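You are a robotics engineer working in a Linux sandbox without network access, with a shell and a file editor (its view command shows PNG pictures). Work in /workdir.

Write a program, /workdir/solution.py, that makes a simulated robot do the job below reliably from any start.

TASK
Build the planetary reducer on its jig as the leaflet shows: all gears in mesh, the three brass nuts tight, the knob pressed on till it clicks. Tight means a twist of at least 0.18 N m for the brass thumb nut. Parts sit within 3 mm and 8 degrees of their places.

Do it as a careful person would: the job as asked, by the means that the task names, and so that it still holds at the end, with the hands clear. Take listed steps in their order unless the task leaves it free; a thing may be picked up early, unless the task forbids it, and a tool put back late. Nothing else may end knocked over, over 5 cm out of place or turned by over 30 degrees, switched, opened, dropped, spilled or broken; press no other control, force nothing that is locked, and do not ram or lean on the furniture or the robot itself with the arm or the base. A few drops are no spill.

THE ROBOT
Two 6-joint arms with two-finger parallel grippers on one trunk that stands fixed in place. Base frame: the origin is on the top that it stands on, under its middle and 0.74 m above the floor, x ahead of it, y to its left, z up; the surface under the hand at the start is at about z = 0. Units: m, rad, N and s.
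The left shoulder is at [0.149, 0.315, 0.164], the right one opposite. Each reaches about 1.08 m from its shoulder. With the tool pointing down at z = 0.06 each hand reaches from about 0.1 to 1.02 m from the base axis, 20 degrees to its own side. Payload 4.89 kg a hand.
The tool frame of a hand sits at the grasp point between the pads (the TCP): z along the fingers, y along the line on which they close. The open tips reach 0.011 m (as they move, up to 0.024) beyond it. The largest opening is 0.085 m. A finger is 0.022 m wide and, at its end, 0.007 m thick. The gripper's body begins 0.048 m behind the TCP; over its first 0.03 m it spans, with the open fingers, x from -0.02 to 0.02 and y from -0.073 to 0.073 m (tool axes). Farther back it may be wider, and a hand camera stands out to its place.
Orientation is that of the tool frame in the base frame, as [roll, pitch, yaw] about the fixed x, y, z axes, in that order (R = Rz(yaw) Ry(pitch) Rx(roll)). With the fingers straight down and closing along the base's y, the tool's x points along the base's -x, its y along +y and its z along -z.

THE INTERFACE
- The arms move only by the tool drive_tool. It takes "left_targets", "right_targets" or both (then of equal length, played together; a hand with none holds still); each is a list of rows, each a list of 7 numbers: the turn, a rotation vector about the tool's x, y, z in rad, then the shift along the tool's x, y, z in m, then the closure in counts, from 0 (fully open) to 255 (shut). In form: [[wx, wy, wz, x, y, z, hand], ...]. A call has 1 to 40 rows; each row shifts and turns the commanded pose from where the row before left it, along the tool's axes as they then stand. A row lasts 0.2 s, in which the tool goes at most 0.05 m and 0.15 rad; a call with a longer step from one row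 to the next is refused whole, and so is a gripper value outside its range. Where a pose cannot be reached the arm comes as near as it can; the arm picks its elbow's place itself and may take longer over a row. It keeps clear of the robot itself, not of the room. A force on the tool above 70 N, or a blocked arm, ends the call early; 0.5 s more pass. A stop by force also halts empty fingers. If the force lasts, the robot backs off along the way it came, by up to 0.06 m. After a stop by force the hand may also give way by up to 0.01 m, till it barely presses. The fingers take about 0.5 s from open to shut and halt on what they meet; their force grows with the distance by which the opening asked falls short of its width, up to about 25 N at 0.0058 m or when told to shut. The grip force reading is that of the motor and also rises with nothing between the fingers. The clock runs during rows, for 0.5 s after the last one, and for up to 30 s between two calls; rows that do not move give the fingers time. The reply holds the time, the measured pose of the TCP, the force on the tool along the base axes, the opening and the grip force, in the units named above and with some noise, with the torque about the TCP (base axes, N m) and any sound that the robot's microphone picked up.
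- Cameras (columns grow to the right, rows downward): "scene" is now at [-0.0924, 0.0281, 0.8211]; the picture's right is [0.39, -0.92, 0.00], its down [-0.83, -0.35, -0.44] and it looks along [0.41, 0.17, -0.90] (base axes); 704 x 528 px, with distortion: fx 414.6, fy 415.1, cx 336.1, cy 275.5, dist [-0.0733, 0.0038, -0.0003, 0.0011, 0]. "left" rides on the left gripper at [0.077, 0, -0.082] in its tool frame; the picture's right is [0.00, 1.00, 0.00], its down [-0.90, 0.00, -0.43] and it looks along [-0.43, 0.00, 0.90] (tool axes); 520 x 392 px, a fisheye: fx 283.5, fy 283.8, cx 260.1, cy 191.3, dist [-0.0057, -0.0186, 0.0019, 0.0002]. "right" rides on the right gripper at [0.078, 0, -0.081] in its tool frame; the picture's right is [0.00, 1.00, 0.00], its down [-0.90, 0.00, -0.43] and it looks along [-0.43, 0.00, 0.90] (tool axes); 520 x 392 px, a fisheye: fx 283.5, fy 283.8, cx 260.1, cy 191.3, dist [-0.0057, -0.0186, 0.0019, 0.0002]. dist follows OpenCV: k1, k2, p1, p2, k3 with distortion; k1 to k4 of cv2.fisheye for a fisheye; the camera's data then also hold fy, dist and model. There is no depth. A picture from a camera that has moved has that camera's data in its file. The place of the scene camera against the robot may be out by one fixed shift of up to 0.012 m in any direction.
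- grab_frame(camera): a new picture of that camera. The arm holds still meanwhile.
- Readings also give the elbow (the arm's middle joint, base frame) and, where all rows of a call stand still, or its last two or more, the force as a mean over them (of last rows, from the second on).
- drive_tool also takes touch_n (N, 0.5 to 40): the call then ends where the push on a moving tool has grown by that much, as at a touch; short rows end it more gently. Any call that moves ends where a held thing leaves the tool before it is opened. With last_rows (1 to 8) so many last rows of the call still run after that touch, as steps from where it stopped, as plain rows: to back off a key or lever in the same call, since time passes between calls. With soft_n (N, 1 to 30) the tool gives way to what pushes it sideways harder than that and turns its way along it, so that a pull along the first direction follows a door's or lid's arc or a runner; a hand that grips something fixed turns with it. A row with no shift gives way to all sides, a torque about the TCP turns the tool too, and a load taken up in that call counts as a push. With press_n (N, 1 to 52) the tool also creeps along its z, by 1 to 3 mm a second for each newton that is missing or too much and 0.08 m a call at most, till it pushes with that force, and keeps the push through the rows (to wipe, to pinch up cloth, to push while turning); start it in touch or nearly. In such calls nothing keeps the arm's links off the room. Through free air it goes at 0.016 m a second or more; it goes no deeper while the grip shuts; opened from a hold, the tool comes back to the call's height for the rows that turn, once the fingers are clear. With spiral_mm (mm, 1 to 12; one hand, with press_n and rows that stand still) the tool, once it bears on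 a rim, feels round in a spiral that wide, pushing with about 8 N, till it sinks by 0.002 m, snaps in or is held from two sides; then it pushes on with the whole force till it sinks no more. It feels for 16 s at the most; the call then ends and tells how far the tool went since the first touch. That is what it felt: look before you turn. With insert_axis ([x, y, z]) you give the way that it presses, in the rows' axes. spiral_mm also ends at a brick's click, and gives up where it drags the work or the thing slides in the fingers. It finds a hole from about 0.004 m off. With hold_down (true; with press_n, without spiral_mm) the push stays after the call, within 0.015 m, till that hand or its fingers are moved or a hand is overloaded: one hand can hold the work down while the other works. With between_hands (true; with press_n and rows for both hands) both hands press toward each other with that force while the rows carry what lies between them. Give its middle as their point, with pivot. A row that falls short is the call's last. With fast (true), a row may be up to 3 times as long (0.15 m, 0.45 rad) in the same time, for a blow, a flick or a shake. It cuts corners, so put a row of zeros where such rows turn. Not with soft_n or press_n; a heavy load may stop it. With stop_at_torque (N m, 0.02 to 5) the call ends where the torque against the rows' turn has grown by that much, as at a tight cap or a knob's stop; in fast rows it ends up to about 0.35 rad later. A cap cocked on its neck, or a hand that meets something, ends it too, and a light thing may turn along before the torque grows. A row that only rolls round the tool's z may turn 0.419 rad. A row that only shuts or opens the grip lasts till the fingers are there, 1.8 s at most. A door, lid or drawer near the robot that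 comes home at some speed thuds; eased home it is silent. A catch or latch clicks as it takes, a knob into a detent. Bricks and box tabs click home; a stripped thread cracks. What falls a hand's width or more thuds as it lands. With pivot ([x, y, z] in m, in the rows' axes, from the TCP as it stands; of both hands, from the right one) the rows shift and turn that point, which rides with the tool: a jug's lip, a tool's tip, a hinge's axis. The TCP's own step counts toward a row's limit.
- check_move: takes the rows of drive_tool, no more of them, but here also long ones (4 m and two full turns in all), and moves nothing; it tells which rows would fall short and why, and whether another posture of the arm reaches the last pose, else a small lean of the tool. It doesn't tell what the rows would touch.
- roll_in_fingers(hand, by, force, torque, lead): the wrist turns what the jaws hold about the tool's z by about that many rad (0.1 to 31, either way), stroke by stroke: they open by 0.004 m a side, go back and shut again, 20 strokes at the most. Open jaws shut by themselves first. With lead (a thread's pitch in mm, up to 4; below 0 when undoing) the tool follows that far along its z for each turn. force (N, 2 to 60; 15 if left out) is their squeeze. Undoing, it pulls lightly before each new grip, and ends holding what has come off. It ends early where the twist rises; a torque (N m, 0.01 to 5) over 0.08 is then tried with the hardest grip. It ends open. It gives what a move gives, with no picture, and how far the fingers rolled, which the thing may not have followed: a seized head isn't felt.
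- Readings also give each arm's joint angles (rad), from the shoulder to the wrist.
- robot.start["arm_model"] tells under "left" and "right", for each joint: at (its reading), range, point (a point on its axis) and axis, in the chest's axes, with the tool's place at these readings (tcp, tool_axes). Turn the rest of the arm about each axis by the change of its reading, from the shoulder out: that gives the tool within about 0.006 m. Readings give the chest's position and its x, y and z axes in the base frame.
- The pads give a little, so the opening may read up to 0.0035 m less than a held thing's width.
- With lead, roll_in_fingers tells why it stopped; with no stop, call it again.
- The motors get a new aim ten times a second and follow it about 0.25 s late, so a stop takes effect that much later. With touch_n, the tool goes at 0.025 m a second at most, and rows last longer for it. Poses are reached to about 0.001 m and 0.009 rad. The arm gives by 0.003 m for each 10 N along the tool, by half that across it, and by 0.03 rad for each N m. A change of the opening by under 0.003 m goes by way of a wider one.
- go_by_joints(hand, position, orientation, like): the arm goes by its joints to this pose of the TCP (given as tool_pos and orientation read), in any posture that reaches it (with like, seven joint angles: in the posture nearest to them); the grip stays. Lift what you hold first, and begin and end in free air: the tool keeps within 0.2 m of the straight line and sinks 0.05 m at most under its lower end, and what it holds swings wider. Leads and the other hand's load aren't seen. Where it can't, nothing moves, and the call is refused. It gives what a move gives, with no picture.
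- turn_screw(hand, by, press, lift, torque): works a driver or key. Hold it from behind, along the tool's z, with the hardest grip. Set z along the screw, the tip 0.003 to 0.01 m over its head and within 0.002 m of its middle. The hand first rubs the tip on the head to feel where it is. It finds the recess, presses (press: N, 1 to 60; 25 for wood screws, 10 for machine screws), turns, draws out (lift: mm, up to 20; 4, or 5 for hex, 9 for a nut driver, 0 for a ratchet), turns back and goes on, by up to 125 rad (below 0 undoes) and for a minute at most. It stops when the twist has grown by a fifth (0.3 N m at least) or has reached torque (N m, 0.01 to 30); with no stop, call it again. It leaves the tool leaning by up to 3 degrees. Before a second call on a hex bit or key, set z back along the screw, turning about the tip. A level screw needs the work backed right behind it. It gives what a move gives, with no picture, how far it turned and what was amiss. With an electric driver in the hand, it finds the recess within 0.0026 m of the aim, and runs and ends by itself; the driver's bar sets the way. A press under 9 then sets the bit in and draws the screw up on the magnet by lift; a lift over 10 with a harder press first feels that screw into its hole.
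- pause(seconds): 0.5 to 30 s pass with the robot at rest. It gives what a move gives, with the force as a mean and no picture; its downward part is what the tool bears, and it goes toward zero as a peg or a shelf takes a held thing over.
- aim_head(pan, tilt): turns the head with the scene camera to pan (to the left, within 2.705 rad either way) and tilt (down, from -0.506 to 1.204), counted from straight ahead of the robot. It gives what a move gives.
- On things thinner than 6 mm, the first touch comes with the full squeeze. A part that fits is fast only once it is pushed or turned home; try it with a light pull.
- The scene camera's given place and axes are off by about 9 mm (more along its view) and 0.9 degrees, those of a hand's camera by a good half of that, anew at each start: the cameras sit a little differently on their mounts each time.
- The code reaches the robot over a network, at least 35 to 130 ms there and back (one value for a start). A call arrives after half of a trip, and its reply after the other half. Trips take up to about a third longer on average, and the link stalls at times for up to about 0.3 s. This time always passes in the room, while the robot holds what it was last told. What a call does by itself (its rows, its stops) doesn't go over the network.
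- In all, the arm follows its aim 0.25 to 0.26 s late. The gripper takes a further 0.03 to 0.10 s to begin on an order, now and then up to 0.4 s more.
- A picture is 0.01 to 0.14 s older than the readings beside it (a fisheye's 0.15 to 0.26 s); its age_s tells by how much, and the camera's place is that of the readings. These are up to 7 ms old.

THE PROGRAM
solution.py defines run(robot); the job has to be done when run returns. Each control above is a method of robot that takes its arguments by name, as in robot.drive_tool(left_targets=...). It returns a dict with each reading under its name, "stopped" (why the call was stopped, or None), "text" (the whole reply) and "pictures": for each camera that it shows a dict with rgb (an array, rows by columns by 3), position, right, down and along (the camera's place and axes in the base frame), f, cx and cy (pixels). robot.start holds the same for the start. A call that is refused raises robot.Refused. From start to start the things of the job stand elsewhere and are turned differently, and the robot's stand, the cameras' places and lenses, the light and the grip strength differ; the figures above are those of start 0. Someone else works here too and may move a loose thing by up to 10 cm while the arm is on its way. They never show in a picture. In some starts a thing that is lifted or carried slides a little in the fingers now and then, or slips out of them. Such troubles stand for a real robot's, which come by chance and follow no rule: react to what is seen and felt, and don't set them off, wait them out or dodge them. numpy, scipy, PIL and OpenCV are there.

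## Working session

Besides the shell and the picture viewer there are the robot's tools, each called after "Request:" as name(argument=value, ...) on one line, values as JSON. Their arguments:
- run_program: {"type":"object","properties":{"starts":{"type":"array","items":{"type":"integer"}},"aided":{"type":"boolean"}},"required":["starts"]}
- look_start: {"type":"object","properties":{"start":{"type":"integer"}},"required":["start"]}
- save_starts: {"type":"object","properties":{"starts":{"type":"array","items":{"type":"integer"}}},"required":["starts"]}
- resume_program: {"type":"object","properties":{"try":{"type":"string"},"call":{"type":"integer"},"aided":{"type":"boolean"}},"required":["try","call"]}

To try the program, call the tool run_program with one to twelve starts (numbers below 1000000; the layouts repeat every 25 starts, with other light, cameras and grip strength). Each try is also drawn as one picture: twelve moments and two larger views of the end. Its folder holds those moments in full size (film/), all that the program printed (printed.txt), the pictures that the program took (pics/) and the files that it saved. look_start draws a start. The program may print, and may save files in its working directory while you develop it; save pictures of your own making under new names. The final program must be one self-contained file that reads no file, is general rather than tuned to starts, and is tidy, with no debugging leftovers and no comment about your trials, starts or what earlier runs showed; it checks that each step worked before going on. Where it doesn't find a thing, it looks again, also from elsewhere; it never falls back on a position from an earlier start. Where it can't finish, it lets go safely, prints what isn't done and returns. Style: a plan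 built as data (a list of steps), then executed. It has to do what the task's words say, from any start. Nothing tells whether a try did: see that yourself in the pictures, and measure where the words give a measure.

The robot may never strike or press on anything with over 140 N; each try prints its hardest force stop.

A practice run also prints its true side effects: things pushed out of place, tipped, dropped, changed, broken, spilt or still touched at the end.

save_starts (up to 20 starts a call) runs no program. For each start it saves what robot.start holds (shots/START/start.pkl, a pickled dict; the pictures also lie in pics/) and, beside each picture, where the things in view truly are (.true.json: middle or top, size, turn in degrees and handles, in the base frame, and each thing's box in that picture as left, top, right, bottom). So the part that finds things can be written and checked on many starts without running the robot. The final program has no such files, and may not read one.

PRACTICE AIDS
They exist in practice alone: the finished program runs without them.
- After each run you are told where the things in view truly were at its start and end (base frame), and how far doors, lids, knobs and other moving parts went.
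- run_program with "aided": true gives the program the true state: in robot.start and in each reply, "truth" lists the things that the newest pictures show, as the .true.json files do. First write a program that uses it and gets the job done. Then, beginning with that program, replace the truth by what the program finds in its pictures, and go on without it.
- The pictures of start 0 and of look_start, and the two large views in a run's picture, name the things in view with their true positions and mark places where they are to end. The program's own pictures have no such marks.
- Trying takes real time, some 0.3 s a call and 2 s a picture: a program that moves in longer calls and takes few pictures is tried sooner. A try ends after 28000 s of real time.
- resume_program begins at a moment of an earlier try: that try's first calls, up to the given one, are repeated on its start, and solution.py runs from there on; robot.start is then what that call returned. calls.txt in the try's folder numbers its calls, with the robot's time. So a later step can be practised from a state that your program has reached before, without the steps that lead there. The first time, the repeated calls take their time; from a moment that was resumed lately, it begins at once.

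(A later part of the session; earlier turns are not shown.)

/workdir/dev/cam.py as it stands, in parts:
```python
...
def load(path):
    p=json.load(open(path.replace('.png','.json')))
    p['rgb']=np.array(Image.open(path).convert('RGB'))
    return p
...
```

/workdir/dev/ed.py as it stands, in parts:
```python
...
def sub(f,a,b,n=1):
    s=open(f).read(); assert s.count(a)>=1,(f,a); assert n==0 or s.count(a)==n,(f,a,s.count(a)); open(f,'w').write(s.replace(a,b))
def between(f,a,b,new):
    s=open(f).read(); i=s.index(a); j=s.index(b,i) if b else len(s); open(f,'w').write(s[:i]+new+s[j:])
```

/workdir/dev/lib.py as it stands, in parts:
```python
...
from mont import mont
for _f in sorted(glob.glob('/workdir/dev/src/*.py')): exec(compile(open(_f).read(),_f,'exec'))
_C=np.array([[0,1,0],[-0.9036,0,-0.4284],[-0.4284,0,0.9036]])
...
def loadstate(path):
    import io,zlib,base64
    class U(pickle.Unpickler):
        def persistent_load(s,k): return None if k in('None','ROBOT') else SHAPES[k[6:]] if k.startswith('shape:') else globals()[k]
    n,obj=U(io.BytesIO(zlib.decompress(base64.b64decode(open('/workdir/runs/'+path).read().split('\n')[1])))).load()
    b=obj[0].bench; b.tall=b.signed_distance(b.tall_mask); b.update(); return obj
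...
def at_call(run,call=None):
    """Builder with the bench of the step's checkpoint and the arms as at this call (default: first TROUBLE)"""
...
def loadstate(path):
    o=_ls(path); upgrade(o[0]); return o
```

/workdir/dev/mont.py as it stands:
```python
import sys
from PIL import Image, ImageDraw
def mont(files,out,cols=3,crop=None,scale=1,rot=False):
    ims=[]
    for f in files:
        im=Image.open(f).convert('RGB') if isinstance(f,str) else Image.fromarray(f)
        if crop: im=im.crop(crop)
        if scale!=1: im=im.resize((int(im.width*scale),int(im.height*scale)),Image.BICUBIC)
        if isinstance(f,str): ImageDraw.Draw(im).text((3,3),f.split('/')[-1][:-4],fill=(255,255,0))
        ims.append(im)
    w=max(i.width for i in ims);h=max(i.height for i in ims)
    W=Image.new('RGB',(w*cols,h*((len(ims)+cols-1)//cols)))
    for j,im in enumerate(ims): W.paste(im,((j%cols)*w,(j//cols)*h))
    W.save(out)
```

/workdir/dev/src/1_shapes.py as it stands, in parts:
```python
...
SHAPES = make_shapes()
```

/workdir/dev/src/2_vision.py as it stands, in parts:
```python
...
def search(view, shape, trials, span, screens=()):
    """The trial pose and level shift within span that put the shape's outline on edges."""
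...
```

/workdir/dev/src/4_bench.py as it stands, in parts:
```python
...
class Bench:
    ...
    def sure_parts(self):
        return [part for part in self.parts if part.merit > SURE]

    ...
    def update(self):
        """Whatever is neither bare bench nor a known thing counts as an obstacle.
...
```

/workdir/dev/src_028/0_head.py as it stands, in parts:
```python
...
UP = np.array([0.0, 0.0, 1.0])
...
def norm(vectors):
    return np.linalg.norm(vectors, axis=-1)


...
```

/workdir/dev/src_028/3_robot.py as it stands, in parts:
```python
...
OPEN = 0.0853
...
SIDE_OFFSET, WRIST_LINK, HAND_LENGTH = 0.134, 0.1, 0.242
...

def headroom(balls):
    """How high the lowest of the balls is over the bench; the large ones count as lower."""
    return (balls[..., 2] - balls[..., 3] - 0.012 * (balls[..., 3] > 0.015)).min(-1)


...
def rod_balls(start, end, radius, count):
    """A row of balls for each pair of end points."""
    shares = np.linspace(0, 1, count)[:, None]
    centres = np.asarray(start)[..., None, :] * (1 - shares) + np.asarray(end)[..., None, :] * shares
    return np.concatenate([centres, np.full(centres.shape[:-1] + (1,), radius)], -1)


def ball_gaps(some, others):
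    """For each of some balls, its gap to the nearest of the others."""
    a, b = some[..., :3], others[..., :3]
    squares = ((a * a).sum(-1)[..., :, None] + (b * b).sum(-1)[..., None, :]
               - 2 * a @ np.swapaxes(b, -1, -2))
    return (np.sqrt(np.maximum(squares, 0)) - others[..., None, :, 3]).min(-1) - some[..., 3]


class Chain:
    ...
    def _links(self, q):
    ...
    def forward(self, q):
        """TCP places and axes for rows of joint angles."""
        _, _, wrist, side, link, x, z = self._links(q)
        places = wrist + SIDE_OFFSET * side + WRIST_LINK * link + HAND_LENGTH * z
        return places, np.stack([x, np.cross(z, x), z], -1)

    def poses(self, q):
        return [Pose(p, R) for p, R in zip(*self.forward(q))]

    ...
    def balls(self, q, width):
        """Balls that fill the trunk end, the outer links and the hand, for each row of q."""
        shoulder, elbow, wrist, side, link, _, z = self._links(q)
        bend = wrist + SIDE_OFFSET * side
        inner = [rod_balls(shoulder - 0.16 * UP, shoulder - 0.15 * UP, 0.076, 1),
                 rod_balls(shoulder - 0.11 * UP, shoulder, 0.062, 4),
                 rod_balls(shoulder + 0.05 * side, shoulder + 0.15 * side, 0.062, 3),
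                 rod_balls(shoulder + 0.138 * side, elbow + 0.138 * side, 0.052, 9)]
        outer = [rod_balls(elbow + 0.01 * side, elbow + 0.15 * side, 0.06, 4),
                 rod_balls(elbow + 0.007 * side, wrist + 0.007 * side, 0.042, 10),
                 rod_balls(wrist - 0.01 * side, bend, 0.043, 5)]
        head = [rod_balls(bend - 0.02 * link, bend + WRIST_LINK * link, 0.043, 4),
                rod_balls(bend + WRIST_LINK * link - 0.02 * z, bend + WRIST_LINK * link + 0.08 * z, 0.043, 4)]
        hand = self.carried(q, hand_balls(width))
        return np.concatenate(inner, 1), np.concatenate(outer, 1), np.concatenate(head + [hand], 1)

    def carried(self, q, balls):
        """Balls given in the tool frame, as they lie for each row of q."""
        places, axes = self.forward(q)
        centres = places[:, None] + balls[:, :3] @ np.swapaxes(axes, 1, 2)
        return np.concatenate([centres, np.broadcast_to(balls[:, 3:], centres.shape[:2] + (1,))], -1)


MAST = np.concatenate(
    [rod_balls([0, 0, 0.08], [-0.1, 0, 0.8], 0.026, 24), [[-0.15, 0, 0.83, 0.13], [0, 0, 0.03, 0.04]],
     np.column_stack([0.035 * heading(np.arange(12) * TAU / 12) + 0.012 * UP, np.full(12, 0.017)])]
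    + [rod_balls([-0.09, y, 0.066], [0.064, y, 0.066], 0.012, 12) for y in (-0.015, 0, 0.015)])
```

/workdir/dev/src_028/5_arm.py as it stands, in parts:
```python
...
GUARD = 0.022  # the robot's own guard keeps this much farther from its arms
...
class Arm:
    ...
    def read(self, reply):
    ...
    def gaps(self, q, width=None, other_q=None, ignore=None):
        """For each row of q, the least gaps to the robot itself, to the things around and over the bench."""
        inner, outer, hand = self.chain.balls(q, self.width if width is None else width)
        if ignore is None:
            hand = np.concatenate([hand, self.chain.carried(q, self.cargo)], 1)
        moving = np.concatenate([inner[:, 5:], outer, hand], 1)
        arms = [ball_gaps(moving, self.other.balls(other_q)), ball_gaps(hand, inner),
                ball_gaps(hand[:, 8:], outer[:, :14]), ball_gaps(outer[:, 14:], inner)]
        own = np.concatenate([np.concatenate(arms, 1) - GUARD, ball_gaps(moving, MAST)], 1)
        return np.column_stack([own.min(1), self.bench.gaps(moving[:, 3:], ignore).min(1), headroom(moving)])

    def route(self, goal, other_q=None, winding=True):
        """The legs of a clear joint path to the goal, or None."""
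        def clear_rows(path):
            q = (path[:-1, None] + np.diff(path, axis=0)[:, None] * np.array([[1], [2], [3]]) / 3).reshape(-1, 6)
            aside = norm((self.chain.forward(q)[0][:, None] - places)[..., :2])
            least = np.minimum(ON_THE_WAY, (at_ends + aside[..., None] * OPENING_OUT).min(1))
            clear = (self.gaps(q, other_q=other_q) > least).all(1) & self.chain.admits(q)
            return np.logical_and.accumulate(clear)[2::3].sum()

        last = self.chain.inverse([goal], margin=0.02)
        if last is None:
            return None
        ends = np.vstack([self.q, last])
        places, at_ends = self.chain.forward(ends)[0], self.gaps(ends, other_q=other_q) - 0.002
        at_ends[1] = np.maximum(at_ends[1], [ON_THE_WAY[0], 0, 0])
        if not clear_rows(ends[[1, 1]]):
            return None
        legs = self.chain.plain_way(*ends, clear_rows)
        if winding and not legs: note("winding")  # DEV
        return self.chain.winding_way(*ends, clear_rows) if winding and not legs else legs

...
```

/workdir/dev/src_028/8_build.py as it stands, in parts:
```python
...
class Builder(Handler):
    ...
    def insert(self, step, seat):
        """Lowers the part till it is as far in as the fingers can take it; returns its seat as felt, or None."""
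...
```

```bash
cd /workdir; cat > dev/e12.py <<'EOF'
from lib import *
import collections
D=pickle.load(open('/workdir/runs/030_start33/guard.pkl','rb'))
B=loadstate('029_start33/state_0.b64')[0]
def names(n): return ['foot']+['col']*4+['shoulder']*3+['upper']*9+['elbow']*4+['fore']*10+['w1']*5+['w2']*4+['w3']*4+(['tip']*3+['fing']*6+['knuck']*4+['palm']*2)*2+['b0','b1','b2','cam0','cam1']
N=np.array(names(0)); NM=np.array(['pole']*24+['head','mfoot']+['mring']*12+['brack']*36)
rows=[]
for tag,name,oq,ow,w,nway,q,text in D:
    m=re.search(r'\(row (\d+): (.*?);( short by (\S+) m and (\S+) rad)?',text)
    arm=getattr(B,name)
    k=int(m[1])-nway if m else None
    if m and k<1: rows.append((tag,'early',m[2])); continue
    if m and 'meet' not in m[2]: rows.append((tag,'other',m[2])); continue
    rows.append((tag,'hit' if m else 'free',m[2] if m else '',name,oq,ow,w,q,k,float(m[4]) if m and m[4] else 0))
if __name__=='__main__':
    print(collections.Counter(r[:3] for r in rows))
    S=collections.defaultdict(list)
    for r in rows:
        if len(r)<4: continue
        tag,kind,why,name,oq,ow,w,q,k,short=r; arm=getattr(B,name); qq=q[k:k+1] if k else q[-1:]
        b=np.concatenate(arm.chain.balls(qq,w),1)[0]; ob=np.concatenate(arm.other.chain.balls(oq,ow),1)[0]
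        def mn(a,na,c,nc,t):
            d=norm(a[:,None,:3]-c[:,:3])-a[:,None,3]-c[:,3]; i,j=np.unravel_index(d.argmin(),d.shape); return d[i,j],f'{na[i]}-{t}{nc[j]}'
        g=min([mn(b[5:],N[5:],ob,N,'O:'),mn(b[31:],N[31:],b[:17],N[:17],''),mn(b[44:],N[44:],b[17:31],N[17:31],''),mn(b[5:],N[5:],MAST,NM,'M:')])
        S[kind,why[-12:],g[1]].append((g[0]+short)*1000)
    for k in sorted(S): print(k,len(S[k]),np.percentile(S[k],[0,25,50,75,100]).round())
EOF
dev/py e12.py
```

```text
Counter({('own', 'hit', "the arm would meet the robot's body"): 130, ('mastR', 'hit', "the arm would meet the robot's body"): 60, ('other2', 'hit', 'the arm would meet the other arm'): 59, ('mastL', 'hit', "the arm would meet the robot's body"): 45, ('other3', 'hit', 'the arm would meet the other arm'): 42, ('other5', 'hit', "the arm would meet the robot's body"): 25, ('other5', 'hit', 'the arm would meet the other arm'): 25, ('mastR', 'free', ''): 10, ('other3', 'hit', "the arm would meet the robot's body"): 8, ('mastL', 'free', ''): 5, ('other2', 'free', ''): 1})
('free', '', 'cam0-M:pole') 1 [-17. -17. -17. -17. -17.]
('free', '', 'cam1-M:brack') 1 [-26. -26. -26. -26. -26.]
('free', '', 'cam1-M:pole') 5 [-23. -20. -19. -18.  -3.]
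('free', '', 'fing-M:brack') 3 [-14. -14. -14. -14. -13.]
('free', '', 'knuck-M:brack') 1 [-13. -13. -13. -13. -13.]
('free', '', 'tip-M:pole') 3 [-8. -7. -7. -6. -5.]
('free', '', 'w2-M:brack') 1 [-30. -30. -30. -30. -30.]
('free', '', 'w3-M:pole') 1 [-18. -18. -18. -18. -18.]
('hit', 'he other arm', 'b1-O:col') 2 [29. 30. 31. 31. 32.]
('hit', 'he other arm', 'b1-O:shoulder') 16 [18. 25. 26. 28. 37.]
('hit', 'he other arm', 'b2-O:shoulder') 4 [17. 20. 23. 26. 32.]
('hit', 'he other arm', 'cam1-O:col') 7 [-1.  3.  5.  6.  8.]
('hit', 'he other arm', 'cam1-O:shoulder') 23 [-3.  2.  5. 11. 26.]
('hit', 'he other arm', 'cam1-O:upper') 7 [-4.  7. 23. 26. 32.]
('hit', 'he other arm', 'elbow-M:pole') 2 [13. 15. 17. 19. 21.]
('hit', 'he other arm', 'fing-O:shoulder') 2 [27. 30. 33. 36. 39.]
('hit', 'he other arm', 'knuck-O:col') 4 [16. 20. 22. 22. 25.]
('hit', 'he other arm', 'knuck-O:shoulder') 17 [19. 23. 24. 30. 47.]
('hit', 'he other arm', 'knuck-O:upper') 1 [41. 41. 41. 41. 41.]
('hit', 'he other arm', 'tip-O:col') 9 [-23.   3.  15.  19.  27.]
('hit', 'he other arm', 'tip-O:shoulder') 12 [-2.  8. 12. 14. 36.]
('hit', 'he other arm', 'w1-O:upper') 1 [18. 18. 18. 18. 18.]
('hit', 'he other arm', 'w2-M:pole') 1 [-3. -3. -3. -3. -3.]
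('hit', 'he other arm', 'w2-O:upper') 4 [15. 16. 19. 23. 24.]
('hit', 'he other arm', 'w3-O:shoulder') 3 [17. 20. 23. 27. 32.]
('hit', 'he other arm', 'w3-O:upper') 11 [-4. 19. 30. 34. 39.]
('hit', "robot's body", 'cam1-M:brack') 1 [-5. -5. -5. -5. -5.]
('hit', "robot's body", 'cam1-M:pole') 14 [-22. -21. -20. -13.  -7.]
('hit', "robot's body", 'cam1-O:col') 2 [18. 19. 19. 19. 19.]
('hit', "robot's body", 'cam1-O:shoulder') 2 [23. 27. 30. 33. 37.]
('hit', "robot's body", 'cam1-shoulder') 35 [-1.  7. 13. 18. 33.]
('hit', "robot's body", 'elbow-M:pole') 10 [-37.  -7.   2.  16.  30.]
('hit', "robot's body", 'fing-M:brack') 10 [-13. -10.  -8.  -5.   7.]
('hit', "robot's body", 'fing-M:pole') 1 [-5. -5. -5. -5. -5.]
('hit', "robot's body", 'fing-O:foot') 1 [29. 29. 29. 29. 29.]
('hit', "robot's body", 'fing-foot') 1 [47. 47. 47. 47. 47.]
('hit', "robot's body", 'fing-shoulder') 5 [28. 29. 31. 33. 38.]
('hit', "robot's body", 'knuck-M:brack') 50 [-16. -12.  -9.  -4.  11.]
('hit', "robot's body", 'knuck-M:pole') 4 [-8.  1.  5.  7. 10.]
('hit', "robot's body", 'knuck-O:col') 3 [44. 45. 47. 47. 48.]
('hit', "robot's body", 'knuck-O:shoulder') 1 [35. 35. 35. 35. 35.]
('hit', "robot's body", 'knuck-shoulder') 20 [14. 30. 34. 39. 42.]
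('hit', "robot's body", 'palm-M:brack') 1 [-0. -0. -0. -0. -0.]
('hit', "robot's body", 'tip-M:brack') 1 [-3. -3. -3. -3. -3.]
('hit', "robot's body", 'tip-M:mfoot') 3 [-12.  -5.   1.   3.   5.]
('hit', "robot's body", 'tip-M:mring') 13 [-12.  -5.   1.   6.  13.]
('hit', "robot's body", 'tip-M:pole') 1 [-5. -5. -5. -5. -5.]
('hit', "robot's body", 'tip-O:col') 2 [24. 25. 25. 26. 27.]
('hit', "robot's body", 'tip-O:foot') 19 [ 7. 17. 23. 36. 44.]
('hit', "robot's body", 'tip-col') 4 [15. 17. 20. 24. 31.]
('hit', "robot's body", 'tip-foot') 22 [ 8. 16. 23. 28. 36.]
('hit', "robot's body", 'tip-shoulder') 7 [11. 14. 21. 29. 39.]
('hit', "robot's body", 'w1-M:pole') 1 [-19. -19. -19. -19. -19.]
('hit', "robot's body", 'w2-M:pole') 3 [-21. -18. -15.  14.  43.]
('hit', "robot's body", 'w2-shoulder') 1 [31. 31. 31. 31. 31.]
('hit', "robot's body", 'w2-upper') 28 [23. 30. 31. 32. 38.]
('hit', "robot's body", 'w3-M:pole') 2 [-15. -14. -13. -13. -12.]
```

```bash
cd /workdir; sed -i 's/b=np.concatenate(arm.chain.balls(qq,w),1)/b=np.concatenate(arm.chain.balls(qq,OPEN),1)/' dev/e12.py; dev/py e12.py | tail -n +2 | awk '{print}' | sed "s/'hit', //; s/robot's body/body/" | cut -c1-90
```

```text
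('free', '', 'cam0-M:pole') 1 [-17. -17. -17. -17. -17.]
('free', '', 'cam1-M:brack') 1 [-26. -26. -26. -26. -26.]
('free', '', 'cam1-M:pole') 8 [-23. -19. -13.  -5.   5.]
('free', '', 'fing-M:brack') 1 [-15. -15. -15. -15. -15.]
('free', '', 'knuck-M:brack') 1 [-17. -17. -17. -17. -17.]
('free', '', 'tip-M:pole') 2 [-2. -1.  0.  1.  2.]
('free', '', 'w2-M:brack') 1 [-30. -30. -30. -30. -30.]
('free', '', 'w3-M:pole') 1 [-18. -18. -18. -18. -18.]
('he other arm', 'b1-O:col') 2 [29. 30. 31. 31. 32.]
('he other arm', 'b1-O:shoulder') 16 [18. 25. 26. 28. 37.]
('he other arm', 'b2-O:shoulder') 2 [17. 18. 19. 20. 21.]
('he other arm', 'cam1-O:col') 8 [-1.  3.  6.  7. 25.]
('he other arm', 'cam1-O:shoulder') 22 [-3.  2.  4. 11. 18.]
('he other arm', 'cam1-O:upper') 5 [-4. -2. 16. 23. 28.]
('he other arm', 'elbow-M:pole') 1 [13. 13. 13. 13. 13.]
('he other arm', 'fing-O:col') 2 [16. 16. 17. 18. 18.]
('he other arm', 'fing-O:shoulder') 4 [13. 21. 24. 27. 34.]
('he other arm', 'knuck-O:col') 2 [12. 13. 15. 16. 17.]
('he other arm', 'knuck-O:shoulder') 23 [ 7. 16. 21. 25. 32.]
('he other arm', 'knuck-O:upper') 2 [29. 31. 33. 34. 36.]
('he other arm', 'tip-O:col') 8 [ 4. 13. 18. 20. 22.]
('he other arm', 'tip-O:shoulder') 15 [ 7. 11. 16. 24. 29.]
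('he other arm', 'w1-O:upper') 1 [18. 18. 18. 18. 18.]
('he other arm', 'w2-M:pole') 1 [-3. -3. -3. -3. -3.]
('he other arm', 'w2-O:upper') 3 [15. 16. 16. 19. 23.]
('he other arm', 'w3-O:shoulder') 2 [17. 18. 20. 21. 23.]
('he other arm', 'w3-O:upper') 7 [-4. 16. 20. 31. 39.]
("body", 'b0-M:brack') 4 [ 3.  3.  4.  6. 10.]
("body", 'cam1-M:brack') 1 [-5. -5. -5. -5. -5.]
("body", 'cam1-M:pole') 19 [-22. -21. -17.  -6.   6.]
("body", 'cam1-O:col') 2 [18. 19. 19. 19. 19.]
("body", 'cam1-O:shoulder') 2 [23. 27. 30. 33. 37.]
("body", 'cam1-shoulder') 37 [-1.  8. 13. 20. 33.]
("body", 'elbow-M:pole') 10 [-37.  -7.   2.  16.  24.]
("body", 'fing-M:brack') 26 [-10.  -7.  -0.   7.  17.]
("body", 'fing-shoulder') 5 [19. 21. 26. 27. 27.]
("body", 'knuck-M:brack') 19 [-17. -12.  -5.   2.   9.]
("body", 'knuck-M:pole') 6 [-13. -11.  -7.  -5.  -3.]
("body", 'knuck-O:col') 4 [26. 29. 31. 34. 36.]
("body", 'knuck-O:shoulder') 1 [30. 30. 30. 30. 30.]
("body", 'knuck-shoulder') 19 [ 5. 21. 25. 28. 30.]
("body", 'palm-M:brack') 4 [-0. -0.  0.  3.  8.]
("body", 'tip-M:brack') 2 [-4. -1.  2.  4.  7.]
("body", 'tip-M:mfoot') 4 [ 8. 12. 16. 19. 19.]
("body", 'tip-M:mring') 11 [ 2.  6.  9. 12. 13.]
("body", 'tip-M:pole') 2 [-8. -6. -5. -4. -3.]
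("body", 'tip-O:col') 2 [33. 35. 37. 38. 40.]
("body", 'tip-O:foot') 20 [16. 25. 30. 32. 38.]
("body", 'tip-col') 1 [32. 32. 32. 32. 32.]
("body", 'tip-foot') 20 [12. 28. 32. 34. 38.]
("body", 'tip-shoulder') 12 [11. 13. 21. 24. 30.]
("body", 'w1-M:pole') 1 [-19. -19. -19. -19. -19.]
("body", 'w2-M:pole') 2 [-21. -19. -18. -17. -15.]
("body", 'w2-shoulder') 1 [31. 31. 31. 31. 31.]
("body", 'w2-upper') 28 [23. 30. 31. 32. 38.]
("body", 'w3-M:pole') 3 [-15. -13. -12.  -3.   7.]
```

```bash
cd /workdir; cat > dev/e13.py <<'EOF'
from e12 import *
def seg(p,a,b):
    d=b-a; t=np.clip(((p-a)*d).sum(-1)/((d*d).sum(-1)+1e-12),0,1); return norm(p-a-t[...,None]*d)
# samples: boundary (y=0) and free rows (y=1)
X=[]
for r in rows:
    if len(r)<4: continue
    tag,kind,why,name,oq,ow,w,q,k,short=r; arm=getattr(B,name)
    items=[(q[-1],1),(q[len(q)//2],1)] if not k else [(q[k]+(q[k-1]-q[k])*min(short/0.003,1),0)]+([(q[k-5],1)] if k>4 else [])
    for qq,y in items:
        p,R=arm.chain.forward(qq[None]); X.append((y,'other' in why,w,p[0],R[0],np.array(arm.chain._links(qq[None]))[:,0],np.array(arm.other.chain._links(oq))[:,0],tag))
y,oth,w,P,R,LK,OL,TAG=(np.array(c) for c in zip(*X))
par=dict(f_y=0.0,f_w=0.5,f_z=0.0,f_r=0.015, k_y=0.04,k_w=0.0,k_z=-0.05,k_r=0.025, h1z=-0.07,h1r=0.04,h2z=-0.13,h2r=0.045,cx=0.08,cz=-0.09,cr=0.015,w3r=0.043,w2r=0.043,w1r=0.043,er=0.06,fr=0.042,
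 base_z=0.01,base_r=0.1,col_r=0.085,sh_r=0.085,sh_a=0.05,sh_b=0.15,up_r=0.08,mf_r=0.06,mf_z=0.0,bx0=-0.09,bx1=0.05,bz=0.06,br=0.02,p0x=0.0,p1x=-0.1,pr=0.01)
keys=list(par); x0=np.array([par[k] for k in keys])
def model(x,detail=False):
    g=dict(zip(keys,x)); T=lambda v: P+np.einsum('nij,nj->ni',R,np.broadcast_to(np.stack(np.broadcast_arrays(*v),-1),P.shape))
    mv={}
    for s in (1,-1):
        mv[f'f{s}']=T((0,s*(g['f_y']+g['f_w']*w+(0.5-g['f_w'])*OPEN),g['f_z'])),g['f_r']; mv[f'k{s}']=T((0,s*(g['k_y']+g['k_w']*(w-OPEN)),g['k_z'])),g['k_r']
    mv['h1']=T((0,0,g['h1z'])),g['h1r']; mv['h2']=T((0,0,g['h2z'])),g['h2r']; mv['cam']=T((g['cx'],0,g['cz'])),g['cr']
    sh,el,wr,side,link,_,z=LK.transpose(1,0,2); bend=wr+SIDE_OFFSET*side
    for i,t in enumerate(np.linspace(-0.02,0.08,4)): mv[f'w3_{i}']=bend+WRIST_LINK*link+t*z,g['w3r']
    for i,t in enumerate(np.linspace(-0.02,0.1,4)): mv[f'w2_{i}']=bend+t*link,g['w2r']
    far={}
    for i,t in enumerate(np.linspace(-0.01,0.134,4)): far[f'w1_{i}']=wr+t*side,g['w1r']
    for i,t in enumerate(np.linspace(0.01,0.15,4)): far[f'el_{i}']=el+t*side,g['er']
    for i,t in enumerate(np.linspace(0,1,8)): far[f'fo_{i}']=el+t*(wr-el)+0.007*side,g['fr']
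    def arm(L,t):
        sh,el,wr,side=L.transpose(1,0,2)[:4]; b=sh*[1,1,0]
        return {t+'base':(b,b+g['base_z']*UP,g['base_r']),t+'col':(b+0.06*UP,sh+0.02*UP,g['col_r']),t+'sh':(sh+g['sh_a']*side,sh+g['sh_b']*side,g['sh_r']),t+'up':(sh+0.138*side,el+0.138*side,g['up_r'])}
    A=lambda *v: np.array(v)
    ob={**arm(OL,'O'),'mfoot':(A(0,0,-0.05),A(0,0,g['mf_z']),g['mf_r']),'brack':(A(g['bx0'],0,g['bz']),A(g['bx1'],0,g['bz']),g['br']),'pole':(A(g['p0x'],0,0.08),A(g['p1x'],0,0.8),g['pr'])}
    own=arm(LK,''); names=[];G=[]
    for M,O in ((mv,{**ob,**own}),(far,ob)):
        for a,(p,r) in M.items():
            for b,(s,e,rr) in O.items(): G.append(seg(p,s,e)-r-rr); names.append(a.split('_')[0].rstrip('1-') +'-'+b if a[0] in 'fk' and a[1]!='o' else a.split('_')[0]+'-'+b)
    G=np.array(G)
    return (G.min(0),np.array(names)[G.argmin(0)]) if detail else G.min(0)
def res(x):
    g=model(x); return np.r_[np.where(y==0,g,np.minimum(g,0))*1000,(x-x0)*np.array([2 if k.endswith('_w') else 40 for k in keys])]
x=x0
for fs in (8,3,2): x=least_squares(res,x,loss='soft_l1',f_scale=fs,x_scale=0.01,max_nfev=25).x
print({k:round(v*1000,1) for k,v in zip(keys,x.tolist())})
g,n=model(x,True); print('abs res pct',np.percentile(np.abs(g[y==0])*1000,[50,75,90,97,100]).round(1))
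for k in sorted(set(n[y==0])):
    m=(n==k)&(y==0); print(k,m.sum(),'other',oth[m].sum(),np.percentile(g[m]*1000,[0,25,50,75,100]).round())
EOF
time dev/py e13.py
```

```text
{'f_y': 1.1, 'f_w': -39.0, 'f_z': 3.0, 'f_r': 12.0, 'k_y': 61.1, 'k_w': 95.0, 'k_z': -55.6, 'k_r': 23.4, 'h1z': -62.1, 'h1r': 37.0, 'h2z': -95.1, 'h2r': 52.4, 'cx': 78.9, 'cz': -102.6, 'cr': 18.1, 'w3r': 36.0, 'w2r': 44.5, 'w1r': 43.0, 'er': 45.2, 'fr': 42.0, 'base_z': 37.2, 'base_r': 99.6, 'col_r': 76.1, 'sh_r': 86.3, 'sh_a': 131.7, 'sh_b': 133.5, 'up_r': 76.8, 'mf_r': 52.6, 'mf_z': 26.4, 'bx0': -90.0, 'bx1': 50.0, 'bz': 51.2, 'br': 5.3, 'p0x': -0.8, 'p1x': -209.3, 'pr': 24.6}
abs res pct [ 2.   3.9  7.7 11.9 32.2]
cam-Ocol 7 other 7 [-9. -2.  1.  1.  8.]
cam-Osh 18 other 18 [-6. -1. -0.  1.  3.]
cam-Oup 4 other 4 [-22. -21.  -8.   6.   8.]
cam-col 1 other 0 [12. 12. 12. 12. 12.]
cam-mfoot 1 other 0 [1. 1. 1. 1. 1.]
cam-pole 12 other 0 [-3. -1.  0.  1.  4.]
cam-sh 19 other 0 [-6. -1. -0.  2.  5.]
el-pole 1 other 0 [0. 0. 0. 0. 0.]
f-Obase 34 other 4 [-18.  -4.  -0.   2.   4.]
f-Ocol 7 other 7 [-12.  -3.   0.   2.  11.]
f-Osh 16 other 16 [-4. -1.  0.  3.  9.]
f-Oup 1 other 1 [11. 11. 11. 11. 11.]
f-base 32 other 0 [-15.  -2.   2.   3.   6.]
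f-brack 5 other 0 [-1. -0.  0.  0.  1.]
f-mfoot 59 other 0 [-10.  -1.   0.   1.   4.]
f-pole 3 other 0 [-1. -1. -0.  1.  2.]
f-sh 13 other 0 [-11.  -2.   0.   1.   9.]
h1-sh 4 other 0 [-4. -1.  0.  1.  5.]
h2-Ocol 3 other 3 [-0.  1.  2.  2.  2.]
h2-Osh 24 other 24 [-10.  -3.   0.   1.   9.]
h2-Oup 3 other 3 [-8. -7. -5. -1.  3.]
h2-pole 7 other 0 [-11.  -5.   1.   2.   3.]
h2-sh 1 other 0 [5. 5. 5. 5. 5.]
k-Obase 3 other 0 [0. 1. 2. 3. 3.]
k-Ocol 4 other 4 [-8. -6. -4. -2. -1.]
k-Osh 18 other 18 [-8. -4. -2.  1.  6.]
k-Oup 4 other 4 [ 1.  2.  5.  9. 12.]
k-brack 1 other 0 [-0. -0. -0. -0. -0.]
k-col 1 other 0 [14. 14. 14. 14. 14.]
k-mfoot 7 other 0 [-5. -3. -2.  3.  9.]
k-pole 6 other 0 [-3. -2. -0.  1.  2.]
k-sh 24 other 0 [-8. -0.  0.  1.  6.]
w2-Oup 13 other 13 [-32. -14.  -7.  -4.  -1.]
w2-pole 3 other 0 [-1. -0. -0.  2.  5.]
w2-sh 1 other 0 [1. 1. 1. 1. 1.]
w2-up 34 other 0 [-4.  0.  1.  4.  8.]
real	0m51.373s
user	0m55.665s
sys	0m0.168s
```

```bash
cd /workdir; cat >> dev/e13.py <<'EOF'
pickle.dump(x,open('/tmp/gx.pkl','wb'))
EOF
cat > dev/e14.py <<'EOF'
import re
src=open('/workdir/dev/e13.py').read(); exec(src[:src.index('x=x0\nfor')])
x=np.array([1.1,-39,3,12,61.1,95,-55.6,23.4,-62.1,37,-95.1,52.4,78.9,-102.6,18.1,36,44.5,43,45.2,42,37.2,99.6,76.1,86.3,131.7,133.5,76.8,52.6,26.4,-90,50,51.2,5.3,-0.8,-209.3,24.6])/1000
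for f in sorted(glob.glob('/workdir/runs/02[1379]_start*/log.txt')):
    run=f.split('/')[-2]; seen=[]
    for l in open(f):
        if 'would meet' in l and len(seen)<3:
            n=int(l.split()[0])
            try: Bn,_=at_call(run,n)
            except Exception as e: continue
            a=Bn.left if '{left' in l else Bn.right
            if any(norm(a.at.p-s)<0.01 for s in seen): continue
            seen.append(a.at.p)
            P,R=a.chain.forward(a.q); LK=np.array(a.chain._links(a.q)).transpose(1,0,2); OL=np.array(a.chain._links(a.other.q) if 0 else a.other.chain._links(a.other.q)).transpose(1,0,2); w=np.array([a.width])
            x2=x.copy(); x2[1]=0.5; x2[5]=0.3
            print(run,n,'w',a.width,'open',[(round(g[0]*1000),nm[0]) for g,nm in (model(x,True),)],'actual',[(round(g[0]*1000),nm[0]) for g,nm in (model(x2,True),)],re.search(r'would meet (.*?)\)',l)[1])
print()
for f in sorted(glob.glob('/workdir/runs/02[79]_start*/state_0.b64')):
    B=loadstate(f[14:])[0]; out=[]
    for p in B.bench.sure_parts():
        r=SHAPES[p.kind].radius; r=0.044 if r>0.05 else r
        for nm,c,rr in (('L',B.left.chain.base,0.076),('R',B.right.chain.base,0.076),('M',np.zeros(3),0.05)):
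            d=norm(p.pose.p-c)
            if d-r-rr<0.05: out.append(f'{p.kind[:6]} {nm} d{d*1000:.0f} c{(d-r-rr)*1000:.0f} az{np.degrees(np.arctan2(*(p.pose.p-c)[1::-1])):.0f}')
    print(f.split('/')[-2][4:],B.left.chain.base[:2],B.bench.jig.p[:2].round(2),len(B.bench.sure_parts()),out)
EOF
dev/py e14.py
```

```text
021_start7 380 w 0.0361 open [(2, np.str_('w2-up'))] actual [(2, np.str_('w2-up'))] the robots body; short by 0.001 m and 0.0 rad
027_start3 229 w 0.036 open [(2, np.str_('f-Obase'))] actual [(13, np.str_('f-Obase'))] the robots body; short by 0.004 m and 0.0 rad
027_start5 75 w 0.0423 open [(-2, np.str_('k-sh'))] actual [(1, np.str_('k-sh'))] the robots body; short by 0.001 m and 0.0 rad
029_start27 90 w 0.0419 open [(15, np.str_('h2-Oup'))] actual [(15, np.str_('h2-Oup'))] the other arm; short by 0.011 m and 0.07 rad
029_start27 133 w 0.0419 open [(1, np.str_('k-Osh'))] actual [(4, np.str_('k-Osh'))] the other arm; short by 0.008 m and 0.017 rad
029_start27 137 w 0.0419 open [(4, np.str_('k-Oup'))] actual [(11, np.str_('k-Oup'))] the other arm; short by 0.033 m and 0.017 rad
029_start30 75 w 0.0317 open [(-1, np.str_('k-sh'))] actual [(1, np.str_('k-sh'))] the robots body; short by 0.005 m and 0.122 rad
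029_start31 176 w 0.0211 open [(-9, np.str_('k-sh'))] actual [(1, np.str_('k-sh'))] the robots body; short by 0.02 m and 0.0 rad
029_start31 286 w 0.0357 open [(9, np.str_('h2-Ocol'))] actual [(9, np.str_('h2-Ocol'))] the other arm; short by 0.004 m and 0.0 rad
029_start37 60 w 0.0188 open [(-2, np.str_('f-Obase'))] actual [(15, np.str_('k-Ocol'))] the other arm; short by 0.004 m and 0.017 rad
029_start37 100 w 0.0851 open [(222, np.str_('el-pole'))] actual [(222, np.str_('el-pole'))] the other arm; short by 0.005 m and 0.035 rad
029_start37 398 w 0.0686 open [(37, np.str_('f-up'))] actual [(37, np.str_('f-up'))] the other arm; short by 0.009 m and 0.052 rad

start0 [0.06 0.42] [0.29 0.18] 17 ['bearin L d130 c38 az-11']
start10 [0.06 0.42] [0.29 0.28] 17 []
start11 [0.06 0.42] [0.29 0.28] 19 ['ring L d158 c38 az61', 'nut L d138 c49 az-58']
start12 [0.06 0.42] [0.29 0.18] 18 ['bearin L d120 c28 az-23']
start2 [0.06 0.42] [0.29 0.08] 18 ['output L d149 c44 az-49', 'knob M d94 c30 az-40', 'ring L d150 c30 az5']
start3 [0.06 0.42] [0.29 0.33] 18 ['planet L d124 c34 az-5']
start4 [0.06 0.42] [0.29 0.18] 17 ['planet M d109 c45 az-7']
start5 [0.06 0.42] [0.29 0.38] 18 ['bearin L d125 c33 az28', 'bearin L d121 c29 az-77']
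start6 [0.06 0.42] [0.29 0.28] 18 ['ring L d153 c33 az81', 'planet L d134 c44 az-18']
start7 [0.06 0.42] [0.29 0.08] 19 ['output M d113 c34 az19']
start8 [0.06 0.42] [0.29 0.28] 18 ['nut L d114 c25 az51', 'output L d149 c44 az-62']
start9 [0.06 0.42] [0.29 0.18] 17 ['planet M d84 c20 az16']
start27 [0.06 0.42] [0.29 0.08] 18 ['output L d150 c44 az-49', 'ring L d151 c31 az5', 'knob M d93 c29 az-38']
start30 [0.06 0.42] [0.29 0.38] 18 ['bearin L d122 c30 az-78', 'bearin L d124 c32 az28']
start31 [0.06 0.42] [0.29 0.28] 18 ['ring L d155 c35 az83', 'planet L d134 c44 az-17']
start33 [0.06 0.42] [0.29 0.28] 18 ['output L d148 c43 az-61', 'nut L d113 c24 az51']
start34 [0.06 0.42] [0.29 0.18] 17 ['planet M d83 c20 az15']
start35 [0.06 0.42] [0.29 0.28] 18 []
start36 [0.06 0.42] [0.29 0.28] 18 ['ring L d159 c39 az62', 'nut L d137 c49 az-58']
start37 [0.06 0.42] [0.29 0.18] 18 ['bearin L d121 c29 az-24']
```

```bash
cd /workdir; cat > /tmp/p9.py <<'EOF'
import sys; sys.path.insert(0,'/workdir/dev')
from ed import *
S='/workdir/dev/src/'
sub(S+'3_robot.py','''def headroom(balls):''','''# The hand as the robot's own guard takes it, whatever the opening.
GUARDED_HAND = np.array([(0, y, 0.003, 0.012) for y in (-0.044, 0.044)] + [(0, y, -0.056, 0.024) for y in (-0.061, 0.061)]
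                        + [(0, 0, -0.062, 0.037), (0, 0, -0.095, 0.052), (0.081, 0, -0.102, 0.018)])


def headroom(balls):''')
sub(S+'3_robot.py','''    def carried(self, q, balls):''','''    def fence(self, q):
        """The balls round the foot, shoulder and upper arm that the robot's own guard lets nothing into."""
        shoulder, elbow, _, side = self._links(q)[:4]
        return np.concatenate([rod_balls(shoulder - 0.16 * UP, shoulder - 0.127 * UP, 0.1, 2),
                               rod_balls(shoulder - 0.1 * UP, shoulder + 0.02 * UP, 0.079, 4),
                               rod_balls(shoulder + 0.133 * side, shoulder, 0.086, 1),
                               rod_balls(shoulder + 0.138 * side, elbow + 0.138 * side, 0.078, 12)], 1)

    def carried(self, q, balls):''')
sub(S+'3_robot.py','''        return np.concatenate(inner, 1), np.concatenate(outer, 1), np.concatenate(head + [hand], 1)
''','''        return np.concatenate(inner, 1), np.concatenate(outer, 1), np.concatenate(head, 1), hand
''')
sub(S+'3_robot.py','''Balls that fill the trunk end, the outer links and the hand,''','''Balls that fill the trunk end, the outer links, the wrist and the hand,''')
sub(S+'3_robot.py','''for y in (-0.015, 0, 0.015)])
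''','''for y in (-0.015, 0, 0.015)])
MAST_FENCE = np.array([(0, 0, 0.026, 0.053), (0, 0, 0, 0.053)])
''')
between(S+'5_arm.py','        inner, outer, hand = self.chain.balls(q, self.width','    def route(','''        other_q = self.other.q if other_q is None else other_q
        inner, outer, wrist, hand = self.chain.balls(q, self.width if width is None else width)
        cargo = self.chain.carried(q, self.cargo[:len(self.cargo) * (ignore is None)])
        moving = np.concatenate([inner[:, 8:], outer, wrist, hand, cargo], 1)
        guarded = np.concatenate([self.chain.carried(q, GUARDED_HAND), cargo], 1)
        ahead = np.concatenate([outer[:, 14:], wrist, guarded], 1)
        links = np.concatenate([inner[:, 8:], outer[:, :14], ahead], 1)
        fences = np.vstack([self.other.chain.fence(other_q)[0], MAST_FENCE])
        own = [ball_gaps(ahead, self.chain.fence(q)), ball_gaps(links, fences), ball_gaps(guarded, outer[:, :14]) - GUARD,
               ball_gaps(links, self.other.balls(other_q)[17:]) - GUARD, ball_gaps(moving, MAST) - 0.004]
        return np.column_stack([np.concatenate(own, 1).min(1), self.bench.gaps(moving, ignore).min(1), headroom(moving)])

''')
EOF
python3 /tmp/p9.py; cat > dev/e15.py <<'EOF'
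from e12 import *
B.bench.bare[:]=True; B.bench.parts=[]; B.bench.update(); G=collections.defaultdict(list); out=[]
for r in rows:
    if len(r)<4 or not r[8]: continue
    tag,kind,why,name,oq,ow,w,q,k,short=r; arm=getattr(B,name); qq=(q[k]+(q[k-1]-q[k])*min(short/0.003,1))[None]
    g=arm.gaps(qq,w,oq)[0,0]*1000; G[tag].append(g); out.append((g,tag,qq[0].round(2),arm.chain.poses(qq)[0].p.round(3)))
for t in G: print(t,np.percentile(G[t],[0,10,25,50,75,90,97,100]).round())
for o in sorted(out,key=lambda o:-o[0])[:8]: print(round(o[0]),*o[1:])
t=time.time(); [arm.gaps(np.repeat(qq,3,0),w,oq) for _ in range(100)]; print((time.time()-t)*10,'ms')
EOF
dev/py e15.py; grep -n 'chain.balls' dev/src/*.py dev/*.py | cut -c1-140
```

```text
own [-41.  -6.  -2.   1.   3.   4.   6.  10.]
mastL [-27. -24. -21. -15.  -8.  -1.   3.   4.]
mastR [-28. -26. -21. -16.  -8.  -1.   0.   1.]
other2 [-14. -11.  -4.  -0.   2.   3.   6.  10.]
other3 [-32. -10.  -5.  -0.   2.   4.   8.  10.]
other5 [-20. -10.  -7.  -3.   0.   2.   3.   8.]
10 other2 [ 1.05  0.28  1.73  2.13  1.2  -1.23] [0.166 0.212 0.196]
10 other3 [0.89 0.82 0.93 1.27 0.8  0.93] [0.271 0.318 0.185]
10 own [-0.05 -0.8   2.44  1.35  1.97  2.22] [0.181 0.385 0.192]
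9 own [ 0.41 -0.51  2.75  1.9   1.83 -0.62] [0.137 0.309 0.037]
9 other2 [ 1.02  0.52  1.68  2.44  1.3  -0.82] [0.25  0.264 0.102]
8 other3 [0.95 0.77 0.97 1.28 1.04 0.8 ] [0.248 0.281 0.171]
8 other5 [1.07 0.97 0.65 1.14 0.8  0.93] [0.158 0.383 0.187]
8 other3 [ 1.06  0.48  1.77  2.59  0.83 -1.09] [0.117 0.298 0.161]
3.6269044876098633 ms
dev/src/5_arm.py:43:        return np.concatenate(self.chain.balls(self.q if q is None else q, self.width), 1)[0]
dev/src/5_arm.py:147:        inner, outer, wrist, hand = self.chain.balls(q, self.width if width is None else width)
dev/e12.py:21:        b=np.concatenate(arm.chain.balls(qq,OPEN),1)[0]; ob=np.concatenate(arm.other.chain.balls(oq,ow),1)[0]
dev/t_self.py:15:        inner,outer,hand=a.chain.balls(q,a.width); moving=np.concatenate([inner[:,5:],outer,hand],1)
```

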